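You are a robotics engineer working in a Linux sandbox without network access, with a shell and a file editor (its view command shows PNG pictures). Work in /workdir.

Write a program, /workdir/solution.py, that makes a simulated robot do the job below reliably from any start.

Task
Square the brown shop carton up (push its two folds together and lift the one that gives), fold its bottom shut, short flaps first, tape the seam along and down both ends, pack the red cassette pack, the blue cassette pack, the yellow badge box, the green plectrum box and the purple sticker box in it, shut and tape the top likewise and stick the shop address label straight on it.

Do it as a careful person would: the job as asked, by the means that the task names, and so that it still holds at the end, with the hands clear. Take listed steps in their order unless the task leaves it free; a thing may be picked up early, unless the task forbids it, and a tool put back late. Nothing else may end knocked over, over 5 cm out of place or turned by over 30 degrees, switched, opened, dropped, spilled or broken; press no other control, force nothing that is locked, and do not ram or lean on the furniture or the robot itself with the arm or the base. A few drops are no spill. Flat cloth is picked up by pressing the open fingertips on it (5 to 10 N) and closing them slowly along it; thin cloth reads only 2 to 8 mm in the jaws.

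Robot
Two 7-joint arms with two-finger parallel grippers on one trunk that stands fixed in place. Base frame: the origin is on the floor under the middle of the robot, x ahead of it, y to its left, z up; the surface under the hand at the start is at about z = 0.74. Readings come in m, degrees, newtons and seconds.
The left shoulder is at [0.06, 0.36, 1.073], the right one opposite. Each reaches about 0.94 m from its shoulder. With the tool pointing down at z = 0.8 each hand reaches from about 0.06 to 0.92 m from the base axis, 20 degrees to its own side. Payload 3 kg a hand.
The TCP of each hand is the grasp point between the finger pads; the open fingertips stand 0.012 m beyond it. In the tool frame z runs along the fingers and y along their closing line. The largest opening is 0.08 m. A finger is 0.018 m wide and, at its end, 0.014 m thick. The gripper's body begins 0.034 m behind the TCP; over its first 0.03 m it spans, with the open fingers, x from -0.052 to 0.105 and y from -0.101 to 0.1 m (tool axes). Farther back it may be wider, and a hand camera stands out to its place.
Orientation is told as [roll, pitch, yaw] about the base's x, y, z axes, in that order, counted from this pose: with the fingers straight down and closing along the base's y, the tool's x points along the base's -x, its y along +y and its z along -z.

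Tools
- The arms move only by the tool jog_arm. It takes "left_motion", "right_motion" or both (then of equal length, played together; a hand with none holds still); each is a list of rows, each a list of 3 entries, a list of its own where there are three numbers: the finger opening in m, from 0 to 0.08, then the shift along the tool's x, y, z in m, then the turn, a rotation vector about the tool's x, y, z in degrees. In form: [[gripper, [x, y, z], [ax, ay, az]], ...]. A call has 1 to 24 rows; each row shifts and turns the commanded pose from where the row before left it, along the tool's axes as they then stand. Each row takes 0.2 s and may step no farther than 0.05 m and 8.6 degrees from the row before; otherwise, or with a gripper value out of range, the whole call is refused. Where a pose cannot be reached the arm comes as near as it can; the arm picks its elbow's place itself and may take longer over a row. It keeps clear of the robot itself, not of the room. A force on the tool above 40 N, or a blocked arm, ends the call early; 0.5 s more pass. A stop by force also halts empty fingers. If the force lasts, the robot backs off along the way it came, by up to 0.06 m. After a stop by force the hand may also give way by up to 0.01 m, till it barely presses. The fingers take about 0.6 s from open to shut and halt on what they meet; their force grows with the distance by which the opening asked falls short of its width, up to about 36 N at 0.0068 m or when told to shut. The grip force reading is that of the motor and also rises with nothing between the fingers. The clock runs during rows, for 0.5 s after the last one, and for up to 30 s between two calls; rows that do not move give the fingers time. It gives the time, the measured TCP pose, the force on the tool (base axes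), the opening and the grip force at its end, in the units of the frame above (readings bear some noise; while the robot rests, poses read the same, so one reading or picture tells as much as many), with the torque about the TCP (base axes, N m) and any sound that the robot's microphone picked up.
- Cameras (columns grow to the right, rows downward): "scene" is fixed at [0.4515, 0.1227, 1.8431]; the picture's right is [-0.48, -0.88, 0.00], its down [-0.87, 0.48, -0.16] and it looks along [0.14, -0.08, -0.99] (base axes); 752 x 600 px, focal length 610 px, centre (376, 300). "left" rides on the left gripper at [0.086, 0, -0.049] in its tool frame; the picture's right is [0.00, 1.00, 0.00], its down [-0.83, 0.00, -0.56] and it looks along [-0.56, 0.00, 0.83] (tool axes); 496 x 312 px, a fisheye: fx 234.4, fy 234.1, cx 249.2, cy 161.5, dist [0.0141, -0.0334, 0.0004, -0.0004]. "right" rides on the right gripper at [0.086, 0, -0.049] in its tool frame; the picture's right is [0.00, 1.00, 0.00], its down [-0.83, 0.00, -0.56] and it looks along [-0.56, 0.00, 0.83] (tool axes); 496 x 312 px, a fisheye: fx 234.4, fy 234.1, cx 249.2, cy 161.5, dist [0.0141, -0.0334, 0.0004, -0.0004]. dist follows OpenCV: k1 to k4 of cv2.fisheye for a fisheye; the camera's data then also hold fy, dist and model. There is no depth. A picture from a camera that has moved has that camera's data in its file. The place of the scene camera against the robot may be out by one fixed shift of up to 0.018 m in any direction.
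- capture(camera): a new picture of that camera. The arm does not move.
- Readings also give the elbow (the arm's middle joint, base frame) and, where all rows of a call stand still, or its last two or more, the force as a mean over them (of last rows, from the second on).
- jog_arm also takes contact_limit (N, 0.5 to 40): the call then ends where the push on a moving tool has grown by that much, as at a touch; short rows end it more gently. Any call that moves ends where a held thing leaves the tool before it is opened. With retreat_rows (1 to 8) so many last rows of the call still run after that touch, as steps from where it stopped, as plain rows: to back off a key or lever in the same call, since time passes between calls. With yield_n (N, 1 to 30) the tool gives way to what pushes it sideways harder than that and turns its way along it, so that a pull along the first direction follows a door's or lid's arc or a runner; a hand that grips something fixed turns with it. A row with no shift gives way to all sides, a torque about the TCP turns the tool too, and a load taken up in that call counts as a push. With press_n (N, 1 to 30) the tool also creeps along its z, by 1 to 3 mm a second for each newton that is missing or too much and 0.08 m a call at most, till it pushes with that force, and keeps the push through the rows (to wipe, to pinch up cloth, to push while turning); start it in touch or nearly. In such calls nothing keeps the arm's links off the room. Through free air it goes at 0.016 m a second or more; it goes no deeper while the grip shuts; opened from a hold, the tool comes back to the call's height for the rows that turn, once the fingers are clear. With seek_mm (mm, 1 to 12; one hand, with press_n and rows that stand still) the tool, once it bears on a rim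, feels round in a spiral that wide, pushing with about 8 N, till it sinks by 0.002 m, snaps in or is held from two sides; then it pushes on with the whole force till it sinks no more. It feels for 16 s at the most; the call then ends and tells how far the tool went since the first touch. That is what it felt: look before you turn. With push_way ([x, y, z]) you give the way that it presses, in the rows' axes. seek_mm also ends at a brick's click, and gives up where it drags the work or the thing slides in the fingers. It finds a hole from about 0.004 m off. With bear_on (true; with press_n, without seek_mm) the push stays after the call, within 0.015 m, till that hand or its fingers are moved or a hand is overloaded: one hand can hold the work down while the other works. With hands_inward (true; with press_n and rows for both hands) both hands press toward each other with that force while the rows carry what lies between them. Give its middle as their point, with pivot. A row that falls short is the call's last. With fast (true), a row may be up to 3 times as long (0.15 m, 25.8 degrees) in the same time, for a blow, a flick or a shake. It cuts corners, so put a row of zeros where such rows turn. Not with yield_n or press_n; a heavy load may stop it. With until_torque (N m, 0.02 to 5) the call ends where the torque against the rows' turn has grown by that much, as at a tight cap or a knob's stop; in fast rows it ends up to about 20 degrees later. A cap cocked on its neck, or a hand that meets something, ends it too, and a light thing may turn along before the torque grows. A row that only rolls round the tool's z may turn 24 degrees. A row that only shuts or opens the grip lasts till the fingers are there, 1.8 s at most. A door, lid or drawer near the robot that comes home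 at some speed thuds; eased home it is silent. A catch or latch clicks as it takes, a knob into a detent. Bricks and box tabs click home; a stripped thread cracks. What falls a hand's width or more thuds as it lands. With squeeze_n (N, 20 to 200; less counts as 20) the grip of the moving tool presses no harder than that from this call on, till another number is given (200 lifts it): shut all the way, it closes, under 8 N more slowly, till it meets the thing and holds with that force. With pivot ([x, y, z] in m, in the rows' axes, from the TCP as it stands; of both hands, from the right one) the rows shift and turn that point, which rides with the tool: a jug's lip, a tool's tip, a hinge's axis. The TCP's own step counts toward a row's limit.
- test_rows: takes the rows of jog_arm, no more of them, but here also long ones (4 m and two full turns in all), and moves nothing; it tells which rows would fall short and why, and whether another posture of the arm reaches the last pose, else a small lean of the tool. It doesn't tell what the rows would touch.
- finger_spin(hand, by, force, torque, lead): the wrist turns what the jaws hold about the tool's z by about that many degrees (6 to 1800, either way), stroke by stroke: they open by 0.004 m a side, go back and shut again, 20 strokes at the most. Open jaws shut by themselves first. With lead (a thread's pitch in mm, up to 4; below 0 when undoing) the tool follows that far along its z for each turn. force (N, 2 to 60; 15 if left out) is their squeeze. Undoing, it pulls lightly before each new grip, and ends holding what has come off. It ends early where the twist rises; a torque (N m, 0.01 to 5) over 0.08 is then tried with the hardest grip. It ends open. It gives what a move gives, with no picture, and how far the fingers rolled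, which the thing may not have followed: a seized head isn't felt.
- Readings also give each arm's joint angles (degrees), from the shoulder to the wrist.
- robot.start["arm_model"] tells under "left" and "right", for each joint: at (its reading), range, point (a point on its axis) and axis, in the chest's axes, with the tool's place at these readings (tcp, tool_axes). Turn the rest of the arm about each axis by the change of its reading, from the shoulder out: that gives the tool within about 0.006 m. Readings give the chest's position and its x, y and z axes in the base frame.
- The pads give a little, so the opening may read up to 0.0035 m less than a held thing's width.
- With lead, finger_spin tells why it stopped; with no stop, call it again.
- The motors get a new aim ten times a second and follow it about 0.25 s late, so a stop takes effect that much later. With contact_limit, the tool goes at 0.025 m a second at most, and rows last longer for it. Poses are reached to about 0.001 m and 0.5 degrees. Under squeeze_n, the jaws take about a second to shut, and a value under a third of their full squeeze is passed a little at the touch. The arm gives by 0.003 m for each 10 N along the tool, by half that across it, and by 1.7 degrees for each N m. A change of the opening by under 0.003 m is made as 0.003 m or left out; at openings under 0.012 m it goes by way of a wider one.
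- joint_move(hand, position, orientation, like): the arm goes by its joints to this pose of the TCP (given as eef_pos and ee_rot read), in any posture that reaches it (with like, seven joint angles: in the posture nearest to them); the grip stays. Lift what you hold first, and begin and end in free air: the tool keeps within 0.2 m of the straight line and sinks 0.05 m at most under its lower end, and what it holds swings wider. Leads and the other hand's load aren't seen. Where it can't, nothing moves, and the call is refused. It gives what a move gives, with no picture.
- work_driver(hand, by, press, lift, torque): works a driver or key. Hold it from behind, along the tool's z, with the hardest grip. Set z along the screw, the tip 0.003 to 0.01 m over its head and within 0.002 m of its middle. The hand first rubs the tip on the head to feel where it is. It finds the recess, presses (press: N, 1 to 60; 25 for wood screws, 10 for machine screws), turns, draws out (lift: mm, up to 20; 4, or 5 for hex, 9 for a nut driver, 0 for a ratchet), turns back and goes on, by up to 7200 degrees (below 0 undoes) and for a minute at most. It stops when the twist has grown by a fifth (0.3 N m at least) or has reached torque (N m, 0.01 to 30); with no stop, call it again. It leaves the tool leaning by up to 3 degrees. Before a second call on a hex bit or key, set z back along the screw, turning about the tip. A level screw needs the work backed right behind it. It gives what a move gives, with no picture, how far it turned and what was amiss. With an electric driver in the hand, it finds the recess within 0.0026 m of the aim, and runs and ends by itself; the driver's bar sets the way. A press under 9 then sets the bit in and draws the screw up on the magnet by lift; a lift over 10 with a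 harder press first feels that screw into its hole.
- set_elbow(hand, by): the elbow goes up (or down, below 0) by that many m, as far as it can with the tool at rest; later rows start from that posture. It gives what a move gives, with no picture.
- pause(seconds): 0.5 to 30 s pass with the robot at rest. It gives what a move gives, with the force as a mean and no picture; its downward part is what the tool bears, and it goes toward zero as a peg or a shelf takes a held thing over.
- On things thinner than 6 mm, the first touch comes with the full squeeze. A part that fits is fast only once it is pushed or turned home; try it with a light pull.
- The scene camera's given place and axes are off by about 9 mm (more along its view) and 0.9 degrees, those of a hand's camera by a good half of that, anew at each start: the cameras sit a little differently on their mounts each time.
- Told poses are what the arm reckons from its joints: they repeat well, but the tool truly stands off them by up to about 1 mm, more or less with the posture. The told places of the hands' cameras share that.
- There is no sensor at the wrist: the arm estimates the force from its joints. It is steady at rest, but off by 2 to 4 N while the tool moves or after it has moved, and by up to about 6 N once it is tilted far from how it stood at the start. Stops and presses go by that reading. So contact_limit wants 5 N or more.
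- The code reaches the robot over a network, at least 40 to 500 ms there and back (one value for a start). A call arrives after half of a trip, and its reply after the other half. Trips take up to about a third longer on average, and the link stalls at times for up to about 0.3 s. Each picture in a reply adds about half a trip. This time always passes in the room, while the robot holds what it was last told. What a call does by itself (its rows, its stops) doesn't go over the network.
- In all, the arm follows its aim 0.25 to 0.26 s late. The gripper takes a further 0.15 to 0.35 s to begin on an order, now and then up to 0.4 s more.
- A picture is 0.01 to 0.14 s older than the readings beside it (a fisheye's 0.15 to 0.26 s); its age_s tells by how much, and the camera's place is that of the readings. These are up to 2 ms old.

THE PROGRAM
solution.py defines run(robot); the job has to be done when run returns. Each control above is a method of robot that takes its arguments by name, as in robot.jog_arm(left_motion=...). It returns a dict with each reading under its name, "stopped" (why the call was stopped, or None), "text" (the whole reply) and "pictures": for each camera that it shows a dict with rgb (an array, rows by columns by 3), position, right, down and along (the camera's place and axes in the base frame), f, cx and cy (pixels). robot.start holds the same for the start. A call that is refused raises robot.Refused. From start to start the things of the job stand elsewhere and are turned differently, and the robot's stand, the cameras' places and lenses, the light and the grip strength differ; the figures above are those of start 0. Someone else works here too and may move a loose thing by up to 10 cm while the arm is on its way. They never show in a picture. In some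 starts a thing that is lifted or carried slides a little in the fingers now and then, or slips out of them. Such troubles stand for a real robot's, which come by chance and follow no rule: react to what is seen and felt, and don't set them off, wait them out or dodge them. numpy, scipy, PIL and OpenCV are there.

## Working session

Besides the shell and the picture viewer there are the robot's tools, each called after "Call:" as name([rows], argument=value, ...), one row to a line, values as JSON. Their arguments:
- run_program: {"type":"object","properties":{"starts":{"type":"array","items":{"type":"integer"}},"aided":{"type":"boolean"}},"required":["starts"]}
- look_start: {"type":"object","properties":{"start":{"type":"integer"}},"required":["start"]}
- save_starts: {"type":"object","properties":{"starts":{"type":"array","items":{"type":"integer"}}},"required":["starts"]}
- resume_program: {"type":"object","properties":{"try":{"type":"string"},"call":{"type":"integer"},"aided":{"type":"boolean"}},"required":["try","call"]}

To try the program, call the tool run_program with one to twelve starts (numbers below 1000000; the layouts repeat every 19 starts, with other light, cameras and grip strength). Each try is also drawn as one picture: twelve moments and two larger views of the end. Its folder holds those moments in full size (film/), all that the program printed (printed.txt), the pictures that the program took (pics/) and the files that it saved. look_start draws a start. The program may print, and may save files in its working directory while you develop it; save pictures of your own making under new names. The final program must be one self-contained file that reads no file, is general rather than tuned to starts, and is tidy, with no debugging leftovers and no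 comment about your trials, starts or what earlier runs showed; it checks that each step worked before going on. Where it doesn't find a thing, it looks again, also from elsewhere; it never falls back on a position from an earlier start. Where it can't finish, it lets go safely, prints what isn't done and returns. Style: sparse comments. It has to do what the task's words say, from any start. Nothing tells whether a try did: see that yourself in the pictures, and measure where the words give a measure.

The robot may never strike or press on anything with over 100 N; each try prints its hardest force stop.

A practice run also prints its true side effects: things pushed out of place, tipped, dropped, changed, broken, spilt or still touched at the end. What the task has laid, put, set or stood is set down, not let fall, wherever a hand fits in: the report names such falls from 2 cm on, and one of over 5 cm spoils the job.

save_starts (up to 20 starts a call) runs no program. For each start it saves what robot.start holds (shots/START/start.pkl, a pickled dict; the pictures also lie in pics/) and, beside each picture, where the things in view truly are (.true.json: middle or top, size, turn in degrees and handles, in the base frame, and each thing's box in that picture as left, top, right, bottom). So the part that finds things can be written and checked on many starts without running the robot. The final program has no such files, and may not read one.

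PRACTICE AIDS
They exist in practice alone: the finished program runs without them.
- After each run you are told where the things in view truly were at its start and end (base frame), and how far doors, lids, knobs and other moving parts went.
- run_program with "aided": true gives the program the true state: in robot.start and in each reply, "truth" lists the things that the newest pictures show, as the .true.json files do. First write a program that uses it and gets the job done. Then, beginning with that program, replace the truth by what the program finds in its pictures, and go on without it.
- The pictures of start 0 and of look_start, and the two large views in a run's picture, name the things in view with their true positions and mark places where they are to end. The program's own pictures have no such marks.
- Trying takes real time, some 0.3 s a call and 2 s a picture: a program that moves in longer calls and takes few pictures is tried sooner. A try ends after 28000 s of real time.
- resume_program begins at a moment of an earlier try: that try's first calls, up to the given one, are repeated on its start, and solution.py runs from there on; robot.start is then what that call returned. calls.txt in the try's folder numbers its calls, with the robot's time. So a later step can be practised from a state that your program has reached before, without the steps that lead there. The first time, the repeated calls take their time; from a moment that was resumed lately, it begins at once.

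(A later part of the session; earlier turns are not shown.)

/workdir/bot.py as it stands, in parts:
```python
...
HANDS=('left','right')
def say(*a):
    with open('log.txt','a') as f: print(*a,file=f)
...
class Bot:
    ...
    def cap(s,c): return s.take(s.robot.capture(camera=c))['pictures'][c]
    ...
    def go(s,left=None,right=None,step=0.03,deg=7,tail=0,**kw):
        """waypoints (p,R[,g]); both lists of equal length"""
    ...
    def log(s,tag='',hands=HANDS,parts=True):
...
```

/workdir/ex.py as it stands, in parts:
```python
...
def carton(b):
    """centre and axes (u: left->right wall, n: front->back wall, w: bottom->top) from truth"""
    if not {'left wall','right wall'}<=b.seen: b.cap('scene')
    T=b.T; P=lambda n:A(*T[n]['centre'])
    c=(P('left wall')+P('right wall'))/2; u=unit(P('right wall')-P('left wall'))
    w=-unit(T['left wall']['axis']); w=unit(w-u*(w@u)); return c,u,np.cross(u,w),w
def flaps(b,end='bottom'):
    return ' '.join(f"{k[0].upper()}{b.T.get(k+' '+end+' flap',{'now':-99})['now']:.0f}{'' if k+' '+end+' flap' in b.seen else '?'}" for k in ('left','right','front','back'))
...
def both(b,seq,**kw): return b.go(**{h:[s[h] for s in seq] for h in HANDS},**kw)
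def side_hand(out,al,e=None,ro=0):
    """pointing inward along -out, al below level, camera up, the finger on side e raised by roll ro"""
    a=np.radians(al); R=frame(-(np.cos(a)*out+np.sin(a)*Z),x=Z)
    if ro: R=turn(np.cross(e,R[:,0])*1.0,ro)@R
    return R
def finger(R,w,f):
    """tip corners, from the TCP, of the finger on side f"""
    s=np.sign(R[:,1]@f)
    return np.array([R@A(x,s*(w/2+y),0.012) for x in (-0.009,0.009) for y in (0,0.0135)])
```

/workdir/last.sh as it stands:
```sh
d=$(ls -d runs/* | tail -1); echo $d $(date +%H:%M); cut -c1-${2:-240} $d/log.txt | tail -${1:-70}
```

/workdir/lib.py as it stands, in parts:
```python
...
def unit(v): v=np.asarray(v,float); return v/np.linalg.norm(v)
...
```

```bash
cd /workdir
cat > solution.py <<'E'
import sys; sys.path.insert(0,'/workdir')
from ex import *
def run(robot):
    b=Bot(robot)
    c,u,n,w=carton(b); u[2]=0; u=unit(u); v=np.cross(Z,u); c[2]=0.869
    def strad(h,phi,w=0.08,lift=0.0,back=0.0,r=0.023):
        out,e=(u,-v) if h=='right' else (-u,v); a=np.radians(phi); R=side_hand(out,17,e,25); nn=out*np.cos(a)+Z*np.sin(a)
        P=c+0.11*out+0.044*Z+r*(Z*np.cos(a)-out*np.sin(a))+(0.003+lift-0.006*np.sin(a)**2)*nn
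        K=finger(R,w,-e); k=K[np.argmin(K[:,2])]; p=P-k+nn*(k@nn-(K@nn).min())
        p=p+e*(0.026-(p+K.mean(0)-c)@e)
        return p+back*out,R,w
    two=lambda *a,**k:{h:strad(h,*a,**k) for h in HANDS}
    st=lambda t:(b.log(t,parts=False),say('   ',flaps(b),np.round(carton(b)[0],3),np.round(carton(b)[1],2)))
    both(b,[two(0,lift=0.05),two(0,lift=0.004)]); b.cap('left'); b.cap('right'); st('ready')
    for a0,a1 in [(0,45),(45,75),(75,93)]:
        both(b,[two(x) for x in np.linspace(a0,a1,5)],step=0.006,tail=2); st(f'at{a1}')
    for w in np.arange(0.064,0.022,-0.008):
        both(b,[two(93,w=w)],tail=2); st(f'w{w:.3f}')
    b.cap('left'); b.cap('scene')
    b.go(left=[strad('left',93,w=x) for x in (0.032,0.04,0.048,0.056,0.064)],tail=2); st('opened')
    b.go(left=strad('left',93,w=0.064,lift=0.014),step=0.005); st('lifted')
    b.go(left=strad('left',93,w=0.064,lift=0.014,back=0.06),step=0.01); st('out')
    R=side_hand(-u,55)
    def hold(h,e=0.0,w=0.08): return c-0.05*u+e*v+(0.051+h)*Z-R@A(-0.009,0,0.012),R,w
    b.go(left=[(b.cmd['left'][0]+0.09*Z,None),hold(0.1,0.016)]); b.cap('left')
    b.go(left=[hold(0.06,0.016),hold(0.052,0.0),hold(0.025)],step=0.006); st('caught')
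    b.go(right=[strad('right',93,w=x) for x in (0.032,0.04,0.048,0.056,0.064)],tail=2); st('opened')
    b.go(right=strad('right',93,w=0.064,lift=0.010),step=0.005); st('lifted')
    b.go(right=strad('right',93,w=0.064,lift=0.010,back=0.07),step=0.01); st('out')
    for h in [0.01,0.003,0,-0.003]: b.go(left=hold(h),step=0.005,tail=2); st(f'h{h}')
    b.cap('right')
E
```

```text
(no output)
```

Call:
resume_program(try="022_start17", call=68, aided=true)

```text
start 17: the program crashed; ended at 126 s after 6 calls; force stops 1, the hardest at 40 N; side effects: shop carton left bottom is still touched; shop carton right bottom is still touched; picture: runs/029_start17/film.png
truly, at the start (base frame, m): brown shop carton middle [0.472, 0.066, 0.742], turned -92.0 degrees; red cassette pack middle [0.381, 0.33, 0.775], turned -93.0 degrees; brown shop carton inside top [0.43, 0.068, 0.823], turned -92.0 degrees; blue cassette pack middle [0.549, 0.438, 0.775], turned 129.0 degrees; yellow badge box middle [0.57, 0.323, 0.757], turned 136.0 degrees; green plectrum box middle [0.79, -0.01, 0.753], turned 125.0 degrees; purple sticker box middle [0.768, -0.171, 0.755], turned -30.0 degrees; shop address label middle [0.677, 0.302, 0.815], turned -74.0 degrees; brown shop carton back top flap middle [0.555, -0.097, 0.751], turned to 0.0 degrees (shut 90.0, open 0.0); brown shop carton back wall middle [0.466, -0.094, 0.751], turned to 178.0 degrees (shut 90.0, open 0.0); brown shop carton right top flap middle [0.55, -0.127, 0.745], turned to -0.0 degrees (shut 90.0, open 0.0); brown shop carton right wall middle [0.465, -0.124, 0.745], turned to 2.0 degrees (shut 90.0, open 0.0); brown shop carton front top flap middle [0.561, 0.063, 0.742], turned to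 0.0 degrees (shut 90.0, open 0.0); brown shop carton left top flap middle [0.558, 0.093, 0.748], turned to 0.0 degrees (shut 90.0, open 0.0); brown shop carton left wall middle [0.473, 0.096, 0.748], turned to 2.0 degrees (shut 90.0, open 0.0); brown shop carton back bottom flap middle [0.377, -0.09, 0.751], turned to 0.0 degrees (shut 90.0, open 0.0)
truly, at the end (base frame, m): brown shop carton middle [0.396, -0.043, 0.869], turned -92.0 degrees; red cassette pack middle [0.381, 0.33, 0.775], turned -93.0 degrees; brown shop carton inside top [0.477, -0.046, 0.911], turned -92.0 degrees; blue cassette pack middle [0.549, 0.438, 0.775], turned 129.0 degrees; yellow badge box middle [0.57, 0.323, 0.757], turned 136.0 degrees; green plectrum box middle [0.79, -0.01, 0.753], turned 125.0 degrees; purple sticker box middle [0.768, -0.171, 0.755], turned -30.0 degrees; shop address label middle [0.677, 0.302, 0.815], turned -74.0 degrees; brown shop carton right bottom flap middle [0.473, -0.171, 0.95], turned to 24.3 degrees (shut 90.0, open 0.0); brown shop carton left bottom flap middle [0.469, 0.022, 0.95], turned to 24.2 degrees (shut 90.0, open 0.0); brown shop carton right wall middle [0.466, -0.186, 0.869], turned to 68.8 degrees (shut 90.0, open 0.0); brown shop carton left wall middle [0.476, 0.037, 0.869], turned to 68.9 degrees (shut 90.0, open 0.0); brown shop carton front bottom flap middle [0.391, -0.043, 0.957], turned to -7.2 degrees (shut 90.0, open 0.0); brown shop carton back bottom flap middle [0.552, -0.106, 0.957], turned to -7.2 degrees (shut 90.0, open 0.0); brown shop carton back wall middle [0.547, -0.106, 0.869], turned to 111.2 degrees (shut 90.0, open 0.0); brown shop carton right top flap middle [0.466, -0.186, 0.784], turned to 0.0 degrees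 (shut 90.0, open 0.0)
truly, parts that move: brown shop carton back top flap turns from 90 (shut) to 0 (open) degrees: 0 at the start, 0 to 1.7 on the way, 1.7 at the end; brown shop carton back wall turns from 90 (shut) to 0 (open) degrees: 178 at the start, 91.4 to 178 on the way, 111.2 at the end; brown shop carton right top flap turns from 90 (shut) to 0 (open) degrees: -0 at the start, -0 to -0 on the way, 0 at the end; brown shop carton right wall turns from 90 (shut) to 0 (open) degrees: 2 at the start, 2 to 88.6 on the way, 68.8 at the end; brown shop carton front top flap turns from 90 (shut) to 0 (open) degrees: 0 at the start, -0.3 to 0 on the way, -0.3 at the end; brown shop carton left top flap turns from 90 (shut) to 0 (open) degrees: 0 at the start, 0 to 0 on the way, 0 at the end; brown shop carton left wall turns from 90 (shut) to 0 (open) degrees: 2 at the start, 2 to 88.6 on the way, 68.9 at the end; brown shop carton back bottom flap turns from 90 (shut) to 0 (open) degrees: 0 at the start, -8.6 to 0 on the way, -7.2 at the end
Traceback (most recent call last):
  File "solution.py", line 16, in run
    both(b,[two(x) for x in np.linspace(a0,a1,5)],step=0.006,tail=2); st(f'at{a1}')
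    ~~~~^^^^^^^^^^^^^^^^^^^^^^^^^^^^^^^^^^^^^^^^^^^^^^^^^^^^^^^^^^^^
  File "/workdir/ex.py", line 21, in both
    def both(b,seq,**kw): return b.go(**{h:[s[h] for s in seq] for h in HANDS},**kw)
                                 ~~~~^^^^^^^^^^^^^^^^^^^^^^^^^^^^^^^^^^^^^^^^^^^^^^^
  File "/workdir/bot.py", line 58, in go
    if 'contact_limit' not in kw and s.strict: s.log('abort'); raise Abort()
                                                               ^^^^^^^^^^^^^
bot.Abort
```

```bash
cd /workdir; ./last.sh 50 200 | paste - - | cut -c1-170
```

```text
runs/029_start17 23:07	119.6 ready |L 539,48,969 F-4,1,2 w80 |R 396,-199,969 F2,-0,2 w80
    L0 R0 F0 B0 [ 0.467 -0.076  0.869] [-0.03 -1.    0.  ]	122.3 at45 |L 539,23,966 F-8,12,16 w80 |R 399,-174,966 F4,-10,11 w80
    L20 R18 F-5 B-4 [ 0.468 -0.075  0.869] [-0.07 -1.    0.  ]	124.3 at75 |L 539,18,960 F-8,16,32 w79 |R 401,-168,960 F4,-12,30 w79
    L29 R29 F-9 B-9 [ 0.47  -0.076  0.869] [-0.07 -1.    0.  ]	   STOP stopped in row 5 (left hand): the force on the tool passed its limit at 40 N (the readings are from
125.7 abort |L 542,22,960 F-3,10,8 w80 |R 402,-171,960 F-1,-8,8 w79 | BB-7 BW111 FB-7 FT-0 LB24 LT0 LW69 RB24 RT0 RW69 in[0.477, -0.046, 0.911] -92.0	
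```

```bash
cd /workdir; ls; ls runs | tail -10
```

```text
__pycache__
bot.py
ex.py
kin.py
last.sh
lib.py
mont.py
orth.py
pics
runs
shots
solution.py
start0
v
020_start17
021_start17
022_start17
023_start17
024_start17
025_start17
026_start17
027_start17
028_start17
029_start17
```

```bash
cd /workdir; cat lib.py; echo ------; cat bot.py; echo ------; cat ex.py; echo ------; cat solution.py
```

```text
import numpy as np, cv2, json, pickle, os
from scipy.spatial.transform import Rotation as Rot
R0=np.diag([-1.,1,-1])
A=lambda *v: np.array(v,float)
X,Y,Z=np.eye(3)
def rot(r,p=None,y=None):
    if p is not None: r=[r,p,y]
    return Rot.from_euler('xyz',r,degrees=True).as_matrix()@R0
def rpy(R): return Rot.from_matrix(R@R0).as_euler('xyz',degrees=True)
def turn(axis,deg): return Rot.from_rotvec(np.radians(deg)*np.asarray(axis,float)/np.linalg.norm(axis)).as_matrix()
def unit(v): v=np.asarray(v,float); return v/np.linalg.norm(v)
def frame(z,x=None,y=None):
    z=unit(z)
    if x is not None:
        y=unit(np.cross(z,x))
    x=unit(np.cross(y,z)); return np.column_stack([x,np.cross(z,x),z])
def project(cam,P):
    P=np.asarray(P,float); M=np.array([cam['right'],cam['down'],cam['along']])
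    q=(P-cam['position'])@M.T
    if cam.get('model')=='fisheye':
        r=np.hypot(q[...,0],q[...,1])+1e-12; t=np.arctan2(r,q[...,2]); k=cam['dist']; t2=t*t
        d=t*(1+t2*(k[0]+t2*(k[1]+t2*(k[2]+t2*k[3]))))
        d=np.where(t>1.3,10,d)
        return np.stack([cam['cx']+cam['f']*d*q[...,0]/r,cam['cy']+cam['fy']*d*q[...,1]/r],-1)
    z=np.maximum(q[...,2],1e-3)
    return np.stack([cam['cx']+cam['f']*q[...,0]/z,cam['cy']+cam['f']*q[...,1]/z],-1)
def ray(cam,uv):
    uv=np.asarray(uv,float); M=np.array([cam['right'],cam['down'],cam['along']])
    a=(uv[...,0]-cam['cx'])/cam['f']; b=(uv[...,1]-cam['cy'])/cam.get('fy',cam['f'])
    if cam.get('model')=='fisheye':
        d=np.hypot(a,b)+1e-12; t=d.copy(); k=cam['dist']
        for _ in range(12):
            t2=t*t; t=d/(1+t2*(k[0]+t2*(k[1]+t2*(k[2]+t2*k[3]))))
        q=np.stack([np.sin(t)*a/d,np.sin(t)*b/d,np.cos(t)],-1)
    else:
        q=np.stack([a,b,np.ones_like(a)],-1); q/=np.linalg.norm(q,axis=-1,keepdims=True)
    return q@M
def onplane(cam,uv,z):
    d=ray(cam,uv); return cam['position']+d*((z-cam['position'][2])/d[...,2])[...,None]
def ortho(cam,o,u,v,w,h,res):
    g=np.asarray(o)+np.arange(int(w/res))[None,:,None]*res*np.asarray(u)+np.arange(int(h/res))[:,None,None]*res*np.asarray(v)
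    m=project(cam,g).astype(np.float32)
    return cv2.remap(cam['rgb'],m[...,0],m[...,1],cv2.INTER_CUBIC)
def loadpic(f):
    f=f.rsplit('.',1)[0] if f.endswith(('.png','.json')) else f
    c=json.load(open(f+'.json'))
    for k in ['position','right','down','along']: c[k]=np.array(c[k])
    c['rgb']=cv2.imread(f+'.png')[...,::-1].copy(); return c
def save(f,rgb): cv2.imwrite(f,np.ascontiguousarray(rgb[...,::-1]))
------
from lib import *
HANDS=('left','right')
def say(*a):
    with open('log.txt','a') as f: print(*a,file=f)
class Abort(Exception): pass
class Bot:
    strict=True
    def __init__(s,robot):
        s.robot=robot; s.T={}; s.take(robot.start); s.g={h:min(0.08,s.r[h+'_width']) for h in HANDS}
        s.cmd={h:(s.p(h),s.R(h)) for h in HANDS}
    def take(s,r):
        if 'left_eef_pos' in r: s.r=r
        s.seen=set()
        for t in r.get('truth',[]):
            n=t['name'].replace('brown shop carton ','').replace('brown shop ',''); s.T[n]=t; s.seen.add(n)
        return r
    def p(s,h): return np.array(s.r[h+'_eef_pos'])
    def R(s,h): return rot(s.r[h+'_ee_rot'])
    def F(s,h): return np.array(s.r[h+'_force'])
    def cap(s,c): return s.take(s.robot.capture(camera=c))['pictures'][c]
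    def jm(s,h,p,R,like=None):
        kw={} if like is None else {'like':[float(v) for v in like]}
        r=s.take(s.robot.joint_move(hand=h,position=[float(v) for v in p],orientation=[float(v) for v in rpy(R)],**kw))
        s.cmd[h]=(s.p(h),s.R(h)) if r['stopped'] else (np.array(p,float),R); return r
    def pause(s,t): return s.take(s.robot.pause(seconds=t))
    def go(s,left=None,right=None,step=0.03,deg=7,tail=0,**kw):
        """waypoints (p,R[,g]); both lists of equal length"""
        W={h:([w] if isinstance(w,tuple) else w) for h,w in (('left',left),('right',right)) if w is not None}
        cur={h:s.cmd[h] for h in W}; path={h:[] for h in W}
        for k in range(len(next(iter(W.values())))):
            n=1; tg={}
            for h in W:
                w=W[h][k]; p=cur[h][0] if w[0] is None else np.asarray(w[0],float); R=cur[h][1] if w[1] is None else w[1]
                if len(w)>2: s.g[h]=w[2]
                rv=Rot.from_matrix(cur[h][1].T@R).as_rotvec(); tg[h]=(p,R,rv)
                n=max(n,int(np.ceil(np.linalg.norm(p-cur[h][0])/step-0.05)),int(np.ceil(np.degrees(np.linalg.norm(rv))/deg-0.05)))
            for h in W:
                p,R,rv=tg[h]
                for i in range(1,n+1):
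                    path[h].append((cur[h][0]+(p-cur[h][0])*i/n,cur[h][1]@Rot.from_rotvec(rv*i/n).as_matrix(),s.g[h]))
                cur[h]=(p,R)
        for h in W: path[h]+=[path[h][-1]]*tail
        N=len(next(iter(path.values()))); m=int(np.ceil(N/np.ceil(N/24)))
        for i in range(0,N,m):
            args={}
            for h in W:
                p0,Rp=s.cmd[h]; rows=[]
                for p,R,g in path[h][i:i+m]:
                    d=Rp.T@(p-p0); rv=np.degrees(Rot.from_matrix(Rp.T@R).as_rotvec())
                    d*=min(1,0.0495/(np.linalg.norm(d)+1e-9)); rv*=min(1,8.5/(np.linalg.norm(rv)+1e-9))
                    rows.append([float(g),[float(v) for v in d],[float(v) for v in rv]])
                    p0=p0+Rp@d; Rp=Rp@Rot.from_rotvec(np.radians(rv)).as_matrix()
                args[h+'_motion']=rows; s.cmd[h]=(p0,Rp)
            r=s.take(s.robot.jog_arm(**args,**kw))
            if r['stopped']:
                say('   STOP',r['stopped'][:110])
                for h in W: s.cmd[h]=(s.p(h),s.R(h))
                if 'contact_limit' not in kw and s.strict: s.log('abort'); raise Abort()
                return r
            for h in W:
                e=np.linalg.norm(s.p(h)-path[h][min(N,i+m)-1][0])
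                if e>0.004+0.0005*np.linalg.norm(s.F(h)) or 'press_n' in kw or 'yield_n' in kw:
                    say('   off',h,round(e,4),[l for l in r['text'].split('\n') if 'short' in l]); s.cmd[h]=(s.p(h),s.R(h))
                    if s.strict and e>0.012 and 'press_n' not in kw: s.log('abort'); say(s.r[h+'_joint angles']); raise Abort()
        return r
    def extra(s):
        keys=('time','eef_pos','ee_rot','force','torque','width','joint angles','elbow','chest','joints allow','stops so far','stopped in')
        return [l for l in s.r['text'].split('\n') if not any(k in l.split(':')[0] for k in keys)]
    def log(s,tag='',hands=HANDS,parts=True):
        o=f"{s.r['time']:.1f} {tag}"
        for h in hands: o+=f" |{h[0].upper()} "+','.join(f'{v*1000:.0f}' for v in s.p(h))+' F'+','.join(f'{v:.0f}' for v in s.F(h))+f" w{s.r[h+'_width']*1000:.0f}"
        if parts:
            ab=lambda n:''.join(w[0] for w in n.split()[:2]).upper()
            o+=' | '+' '.join(f"{ab(n)}{t['now']:.0f}" for n,t in sorted(s.T.items()) if 'now' in t and n in s.seen)
            if 'inside' in s.seen: t=s.T['inside']; o+=f" in{t['top']} {t['yaw']}"
        say(o,*s.extra())
------
from bot import *
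I=np.interp
def carton(b):
    """centre and axes (u: left->right wall, n: front->back wall, w: bottom->top) from truth"""
    if not {'left wall','right wall'}<=b.seen: b.cap('scene')
    T=b.T; P=lambda n:A(*T[n]['centre'])
    c=(P('left wall')+P('right wall'))/2; u=unit(P('right wall')-P('left wall'))
    w=-unit(T['left wall']['axis']); w=unit(w-u*(w@u)); return c,u,np.cross(u,w),w
def flaps(b,end='bottom'):
    return ' '.join(f"{k[0].upper()}{b.T.get(k+' '+end+' flap',{'now':-99})['now']:.0f}{'' if k+' '+end+' flap' in b.seen else '?'}" for k in ('left','right','front','back'))
TIP=np.array([[x,y,0.012] for x in (-0.009,0.009) for y in (-0.012,0.012)])
def touch(P,R,into):
    """TCP pose that puts the foremost corner of the shut fingers at P"""
    k=np.argmax(TIP@R.T@into); return P-R@TIP[k],R
def pinch(u,P,gap,al=25,side=0.15):
    v=np.cross(Z,u); o={}; a=np.radians(al)
    for h,out in (('left',-u),('right',u)):
        R=frame(-(np.cos(a)*out+np.sin(a)*Z-side*v),x=Z)
        o[h]=touch(P+out*(0.113+gap),R,-out)+(0.0,)
    return o
def both(b,seq,**kw): return b.go(**{h:[s[h] for s in seq] for h in HANDS},**kw)
def side_hand(out,al,e=None,ro=0):
    """pointing inward along -out, al below level, camera up, the finger on side e raised by roll ro"""
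    a=np.radians(al); R=frame(-(np.cos(a)*out+np.sin(a)*Z),x=Z)
    if ro: R=turn(np.cross(e,R[:,0])*1.0,ro)@R
    return R
def finger(R,w,f):
    """tip corners, from the TCP, of the finger on side f"""
    s=np.sign(R[:,1]@f)
    return np.array([R@A(x,s*(w/2+y),0.012) for x in (-0.009,0.009) for y in (0,0.0135)])
------
import sys; sys.path.insert(0,'/workdir')
from ex import *
def run(robot):
    b=Bot(robot)
    c,u,n,w=carton(b); u[2]=0; u=unit(u); v=np.cross(Z,u); c[2]=0.869
    def strad(h,phi,w=0.08,lift=0.0,back=0.0,r=0.023):
        out,e=(u,-v) if h=='right' else (-u,v); a=np.radians(phi); R=side_hand(out,17,e,25); nn=out*np.cos(a)+Z*np.sin(a)
        P=c+0.11*out+0.044*Z+r*(Z*np.cos(a)-out*np.sin(a))+(0.003+lift-0.006*np.sin(a)**2)*nn
        K=finger(R,w,-e); k=K[np.argmin(K[:,2])]; p=P-k+nn*(k@nn-(K@nn).min())
        p=p+e*(0.026-(p+K.mean(0)-c)@e)
        return p+back*out,R,w
    two=lambda *a,**k:{h:strad(h,*a,**k) for h in HANDS}
    st=lambda t:(b.log(t,parts=False),say('   ',flaps(b),np.round(carton(b)[0],3),np.round(carton(b)[1],2)))
    both(b,[two(0,lift=0.05),two(0,lift=0.004)]); b.cap('left'); b.cap('right'); st('ready')
    for a0,a1 in [(0,45),(45,75),(75,93)]:
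        both(b,[two(x) for x in np.linspace(a0,a1,5)],step=0.006,tail=2); st(f'at{a1}')
    for w in np.arange(0.064,0.022,-0.008):
        both(b,[two(93,w=w)],tail=2); st(f'w{w:.3f}')
    b.cap('left'); b.cap('scene')
    b.go(left=[strad('left',93,w=x) for x in (0.032,0.04,0.048,0.056,0.064)],tail=2); st('opened')
    b.go(left=strad('left',93,w=0.064,lift=0.014),step=0.005); st('lifted')
    b.go(left=strad('left',93,w=0.064,lift=0.014,back=0.06),step=0.01); st('out')
    R=side_hand(-u,55)
    def hold(h,e=0.0,w=0.08): return c-0.05*u+e*v+(0.051+h)*Z-R@A(-0.009,0,0.012),R,w
    b.go(left=[(b.cmd['left'][0]+0.09*Z,None),hold(0.1,0.016)]); b.cap('left')
    b.go(left=[hold(0.06,0.016),hold(0.052,0.0),hold(0.025)],step=0.006); st('caught')
    b.go(right=[strad('right',93,w=x) for x in (0.032,0.04,0.048,0.056,0.064)],tail=2); st('opened')
    b.go(right=strad('right',93,w=0.064,lift=0.010),step=0.005); st('lifted')
    b.go(right=strad('right',93,w=0.064,lift=0.010,back=0.07),step=0.01); st('out')
    for h in [0.01,0.003,0,-0.003]: b.go(left=hold(h),step=0.005,tail=2); st(f'h{h}')
    b.cap('right')
```

```bash
cd /workdir; ls runs/029_start17 runs/029_start17/pics runs/029_start17/film runs/015_start17; cat runs/028_start17/log.txt | cut -c1-200; cat kin.py; cat mont.py; cat last.sh
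```

```text
runs/015_start17:
calls.txt
film
film.png
log.txt
pics
printed.txt
solution.py

runs/029_start17:
calls.txt
film
film.png
log.txt
pics
printed.txt
solution.py

runs/029_start17/film:
00_115s.png
01_115s.png
02_115s.png
03_122s.png
04_122s.png
05_122s.png
06_122s.png
07_122s.png
08_122s.png
09_126s.png
10_126s.png
11_126s.png

runs/029_start17/pics:
088_left.json
088_left.png
090_left.json
090_left.png
091_right.json
091_right.png
118.2 ready |L 402,52,970 F-4,1,1 w80 |R 396,-200,970 F1,-2,2 w80
    L0 R0 F0 B0 [ 0.467 -0.076  0.869] [-0.03 -1.    0.  ]
121.7 at45 |L 404,22,971 F-4,12,2 w80 |R 398,-170,972 F2,-11,1 w80
    L42 R44 F0 B0 [ 0.464 -0.076  0.874] [-0.04 -1.    0.  ]
123.7 at75 |L 403,16,958 F-4,6,9 w80 |R 397,-163,959 F2,-3,10 w79
    L63 R63 F0 B0 [ 0.467 -0.076  0.869] [-0.04 -1.    0.  ]
125.7 at93 |L 402,14,951 F-3,-4,11 w79 |R 397,-161,952 F2,4,10 w79
    L79 R79 F0 B0 [ 0.466 -0.076  0.869] [-0.04 -1.    0.  ]
127.0 w0.072 |L 405,15,949 F-5,-4,12 w71 |R 400,-162,949 F2,4,9 w71
    L79 R80 F0 B0 [ 0.466 -0.076  0.869] [-0.03 -1.    0.  ]
128.2 w0.064 |L 408,15,947 F-6,-1,10 w63 |R 404,-163,947 F4,5,7 w64
    L81 R82 F0 B0 [ 0.466 -0.076  0.869] [-0.03 -1.    0.  ]
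129.4 w0.056 |L 412,16,946 F-6,-3,9 w56 |R 407,-164,946 F1,4,9 w56
    L80 R82 F7 B0 [ 0.466 -0.076  0.869] [-0.03 -1.    0.  ]
130.6 w0.048 |L 416,16,944 F-4,-1,12 w49 |R 411,-164,944 F2,4,11 w49
    L81 R81 F15 B0 [ 0.466 -0.076  0.869] [-0.03 -1.    0.  ]
131.8 w0.040 |L 420,17,943 F-4,-2,10 w41 |R 414,-165,943 F2,3,11 w41
    L81 R81 F17 B0 [ 0.474 -0.076  0.869] [-0.03 -1.    0.  ]
133.0 w0.032 |L 424,17,941 F-5,0,10 w32 |R 418,-166,942 F-0,1,13 w34
    L81 R79 F15 B0 [ 0.484 -0.077  0.869] [-0.04 -1.    0.  ]
134.2 w0.024 |L 427,18,940 F-5,-2,12 w26 |R 422,-167,940 F0,1,11 w25
    L80 R80 F15 B0 [ 0.491 -0.076  0.868] [-0.03 -1.    0.  ]
135.7 back0.015 |L 428,33,941 F-5,-0,8 w25 |R 421,-182,940 F1,-1,2 w24
    L76 R60 F6 B0 [ 0.497 -0.07   0.869] [-0.03 -1.    0.  ]
136.9 back0.03 |L 428,48,941 F-6,0,5 w24 |R 421,-198,940 F0,-0,1 w24
    L74 R54 F5 B0 [ 0.498 -0.06   0.876] [-0.02 -1.    0.07]
138.1 back0.045 |L 428,64,941 F-4,0,5 w24 |R 420,-213,940 F1,-1,2 w24
    L70 R51 F5 B0 [ 0.498 -0.05   0.883] [-0.03 -0.99  0.14]
139.7 back0.07 |L 429,89,940 F-4,2,3 w24 |R 420,-238,940 F1,1,2 w24
    L51 R46 F4 B0 [ 0.484 -0.049  0.869] [-0.17 -0.98  0.  ]
from lib import *
def rod(a,t):
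    K=np.array([[0,-a[2],a[1]],[a[2],0,-a[0]],[-a[1],a[0],0]]); return np.eye(3)+np.sin(t)*K+(1-np.cos(t))*K@K
class Arm:
    def __init__(s,start,h):
        m=start['arm_model'][h]; C=np.array(start['chest axes']).T; o=np.array(start['chest position'])
        s.q0=np.radians(m['at']); s.lim=np.radians(m['range']); s.pt=np.array(m['point'])@C.T+o
        s.ax=np.array([unit(a) for a in m['axis']])@C.T; s.tcp=C@m['tcp']+o; s.R=C@np.array(m['tool_axes']).T; s.h=h
    def fk(s,q):
        M=np.eye(3); t=np.zeros(3); P=[];Ax=[]
        for i in range(7):
            p=M@s.pt[i]+t; a=M@s.ax[i]; P.append(p); Ax.append(a)
            Q=rod(a,q[i]-s.q0[i]); M=Q@M; t=Q@(t-p)+p
        return M@s.tcp+t,M@s.R,np.array(P),np.array(Ax)
    def ik(s,p,R,q,n=40,push=0.0,pref=None):
        q=np.array(q,float); mid=s.lim.mean(1); half=(s.lim[:,1]-s.lim[:,0])/2
        for it in range(n):
            t,M,P,Ax=s.fk(q); e=np.r_[p-t,0.3*Rot.from_matrix(R@M.T).as_rotvec()]; err=np.linalg.norm(e)
            if err<3e-4 and (not push or it>n-8): break
            J=np.vstack([np.cross(Ax,t-P).T,0.3*Ax.T]); Ji=J.T@np.linalg.inv(J@J.T+1e-4*np.eye(6))
            dq=Ji@e
            if push and it<n-10:
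                g=-((q-mid)/half)**7/half*push
                if pref is not None: g=g+0.1*(pref-q)
                dq+=(np.eye(7)-Ji@J)@g
            q=np.clip(q+dq*min(1,0.4/np.abs(dq).max()),*s.lim.T)
        return q,err
    def margin(s,q): return np.degrees(np.minimum(q-s.lim[:,0],s.lim[:,1]-q))
    def track(s,poses,q=None,push=0.3):
        q=s.q0 if q is None else q; out=[]; p0,R0=s.fk(q)[:2]
        for w in poses:
            rv=Rot.from_matrix(R0.T@w[1]).as_rotvec(); n=int(max(np.linalg.norm(w[0]-p0)/0.06,np.linalg.norm(rv)/0.25))+1
            for i in range(1,n+1):
                q,e=s.ik(p0+(w[0]-p0)*i/n,R0@Rot.from_rotvec(rv*i/n).as_matrix(),q,n=24,push=push)
            p0,R0=w[:2]; out.append((q,e))
        return out
    def show(s,poses,q=None):
        for q,e in s.track(poses,q):
            m=s.margin(q); print(s.h,np.degrees(q).round().astype(int),'err %.0f'%(e*1000),'margin j%d %.0f'%(m.argmin()+1,m.min()),'elbow',s.fk(q)[2][3].round(2))
        return q
def arms(k=17):
    s=pickle.load(open(f'/workdir/shots/{k}/start.pkl','rb')); return {h:Arm(s,h) for h in ('left','right')}
import sys
from PIL import Image, ImageDraw
def mont(files,out,cols=2,scale=1.5):
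    ims=[Image.open(f).convert('RGB') for f in files]
    w=int(max(i.width for i in ims)*scale);h=int(max(i.height for i in ims)*scale)
    rows=(len(ims)+cols-1)//cols
    M=Image.new('RGB',(w*cols,h*rows))
    for k,(i,f) in enumerate(zip(ims,files)):
        i=i.resize((int(i.width*scale),int(i.height*scale)),Image.LANCZOS)
        ImageDraw.Draw(i).text((3,3),f.split('/')[-1],fill=(255,255,0))
        M.paste(i,((k%cols)*w,(k//cols)*h))
    M.save(out)
if __name__=='__main__':
    mont(sys.argv[4:],sys.argv[1],int(sys.argv[2]),float(sys.argv[3]))
d=$(ls -d runs/* | tail -1); echo $d $(date +%H:%M); cut -c1-${2:-240} $d/log.txt | tail -${1:-70}
```

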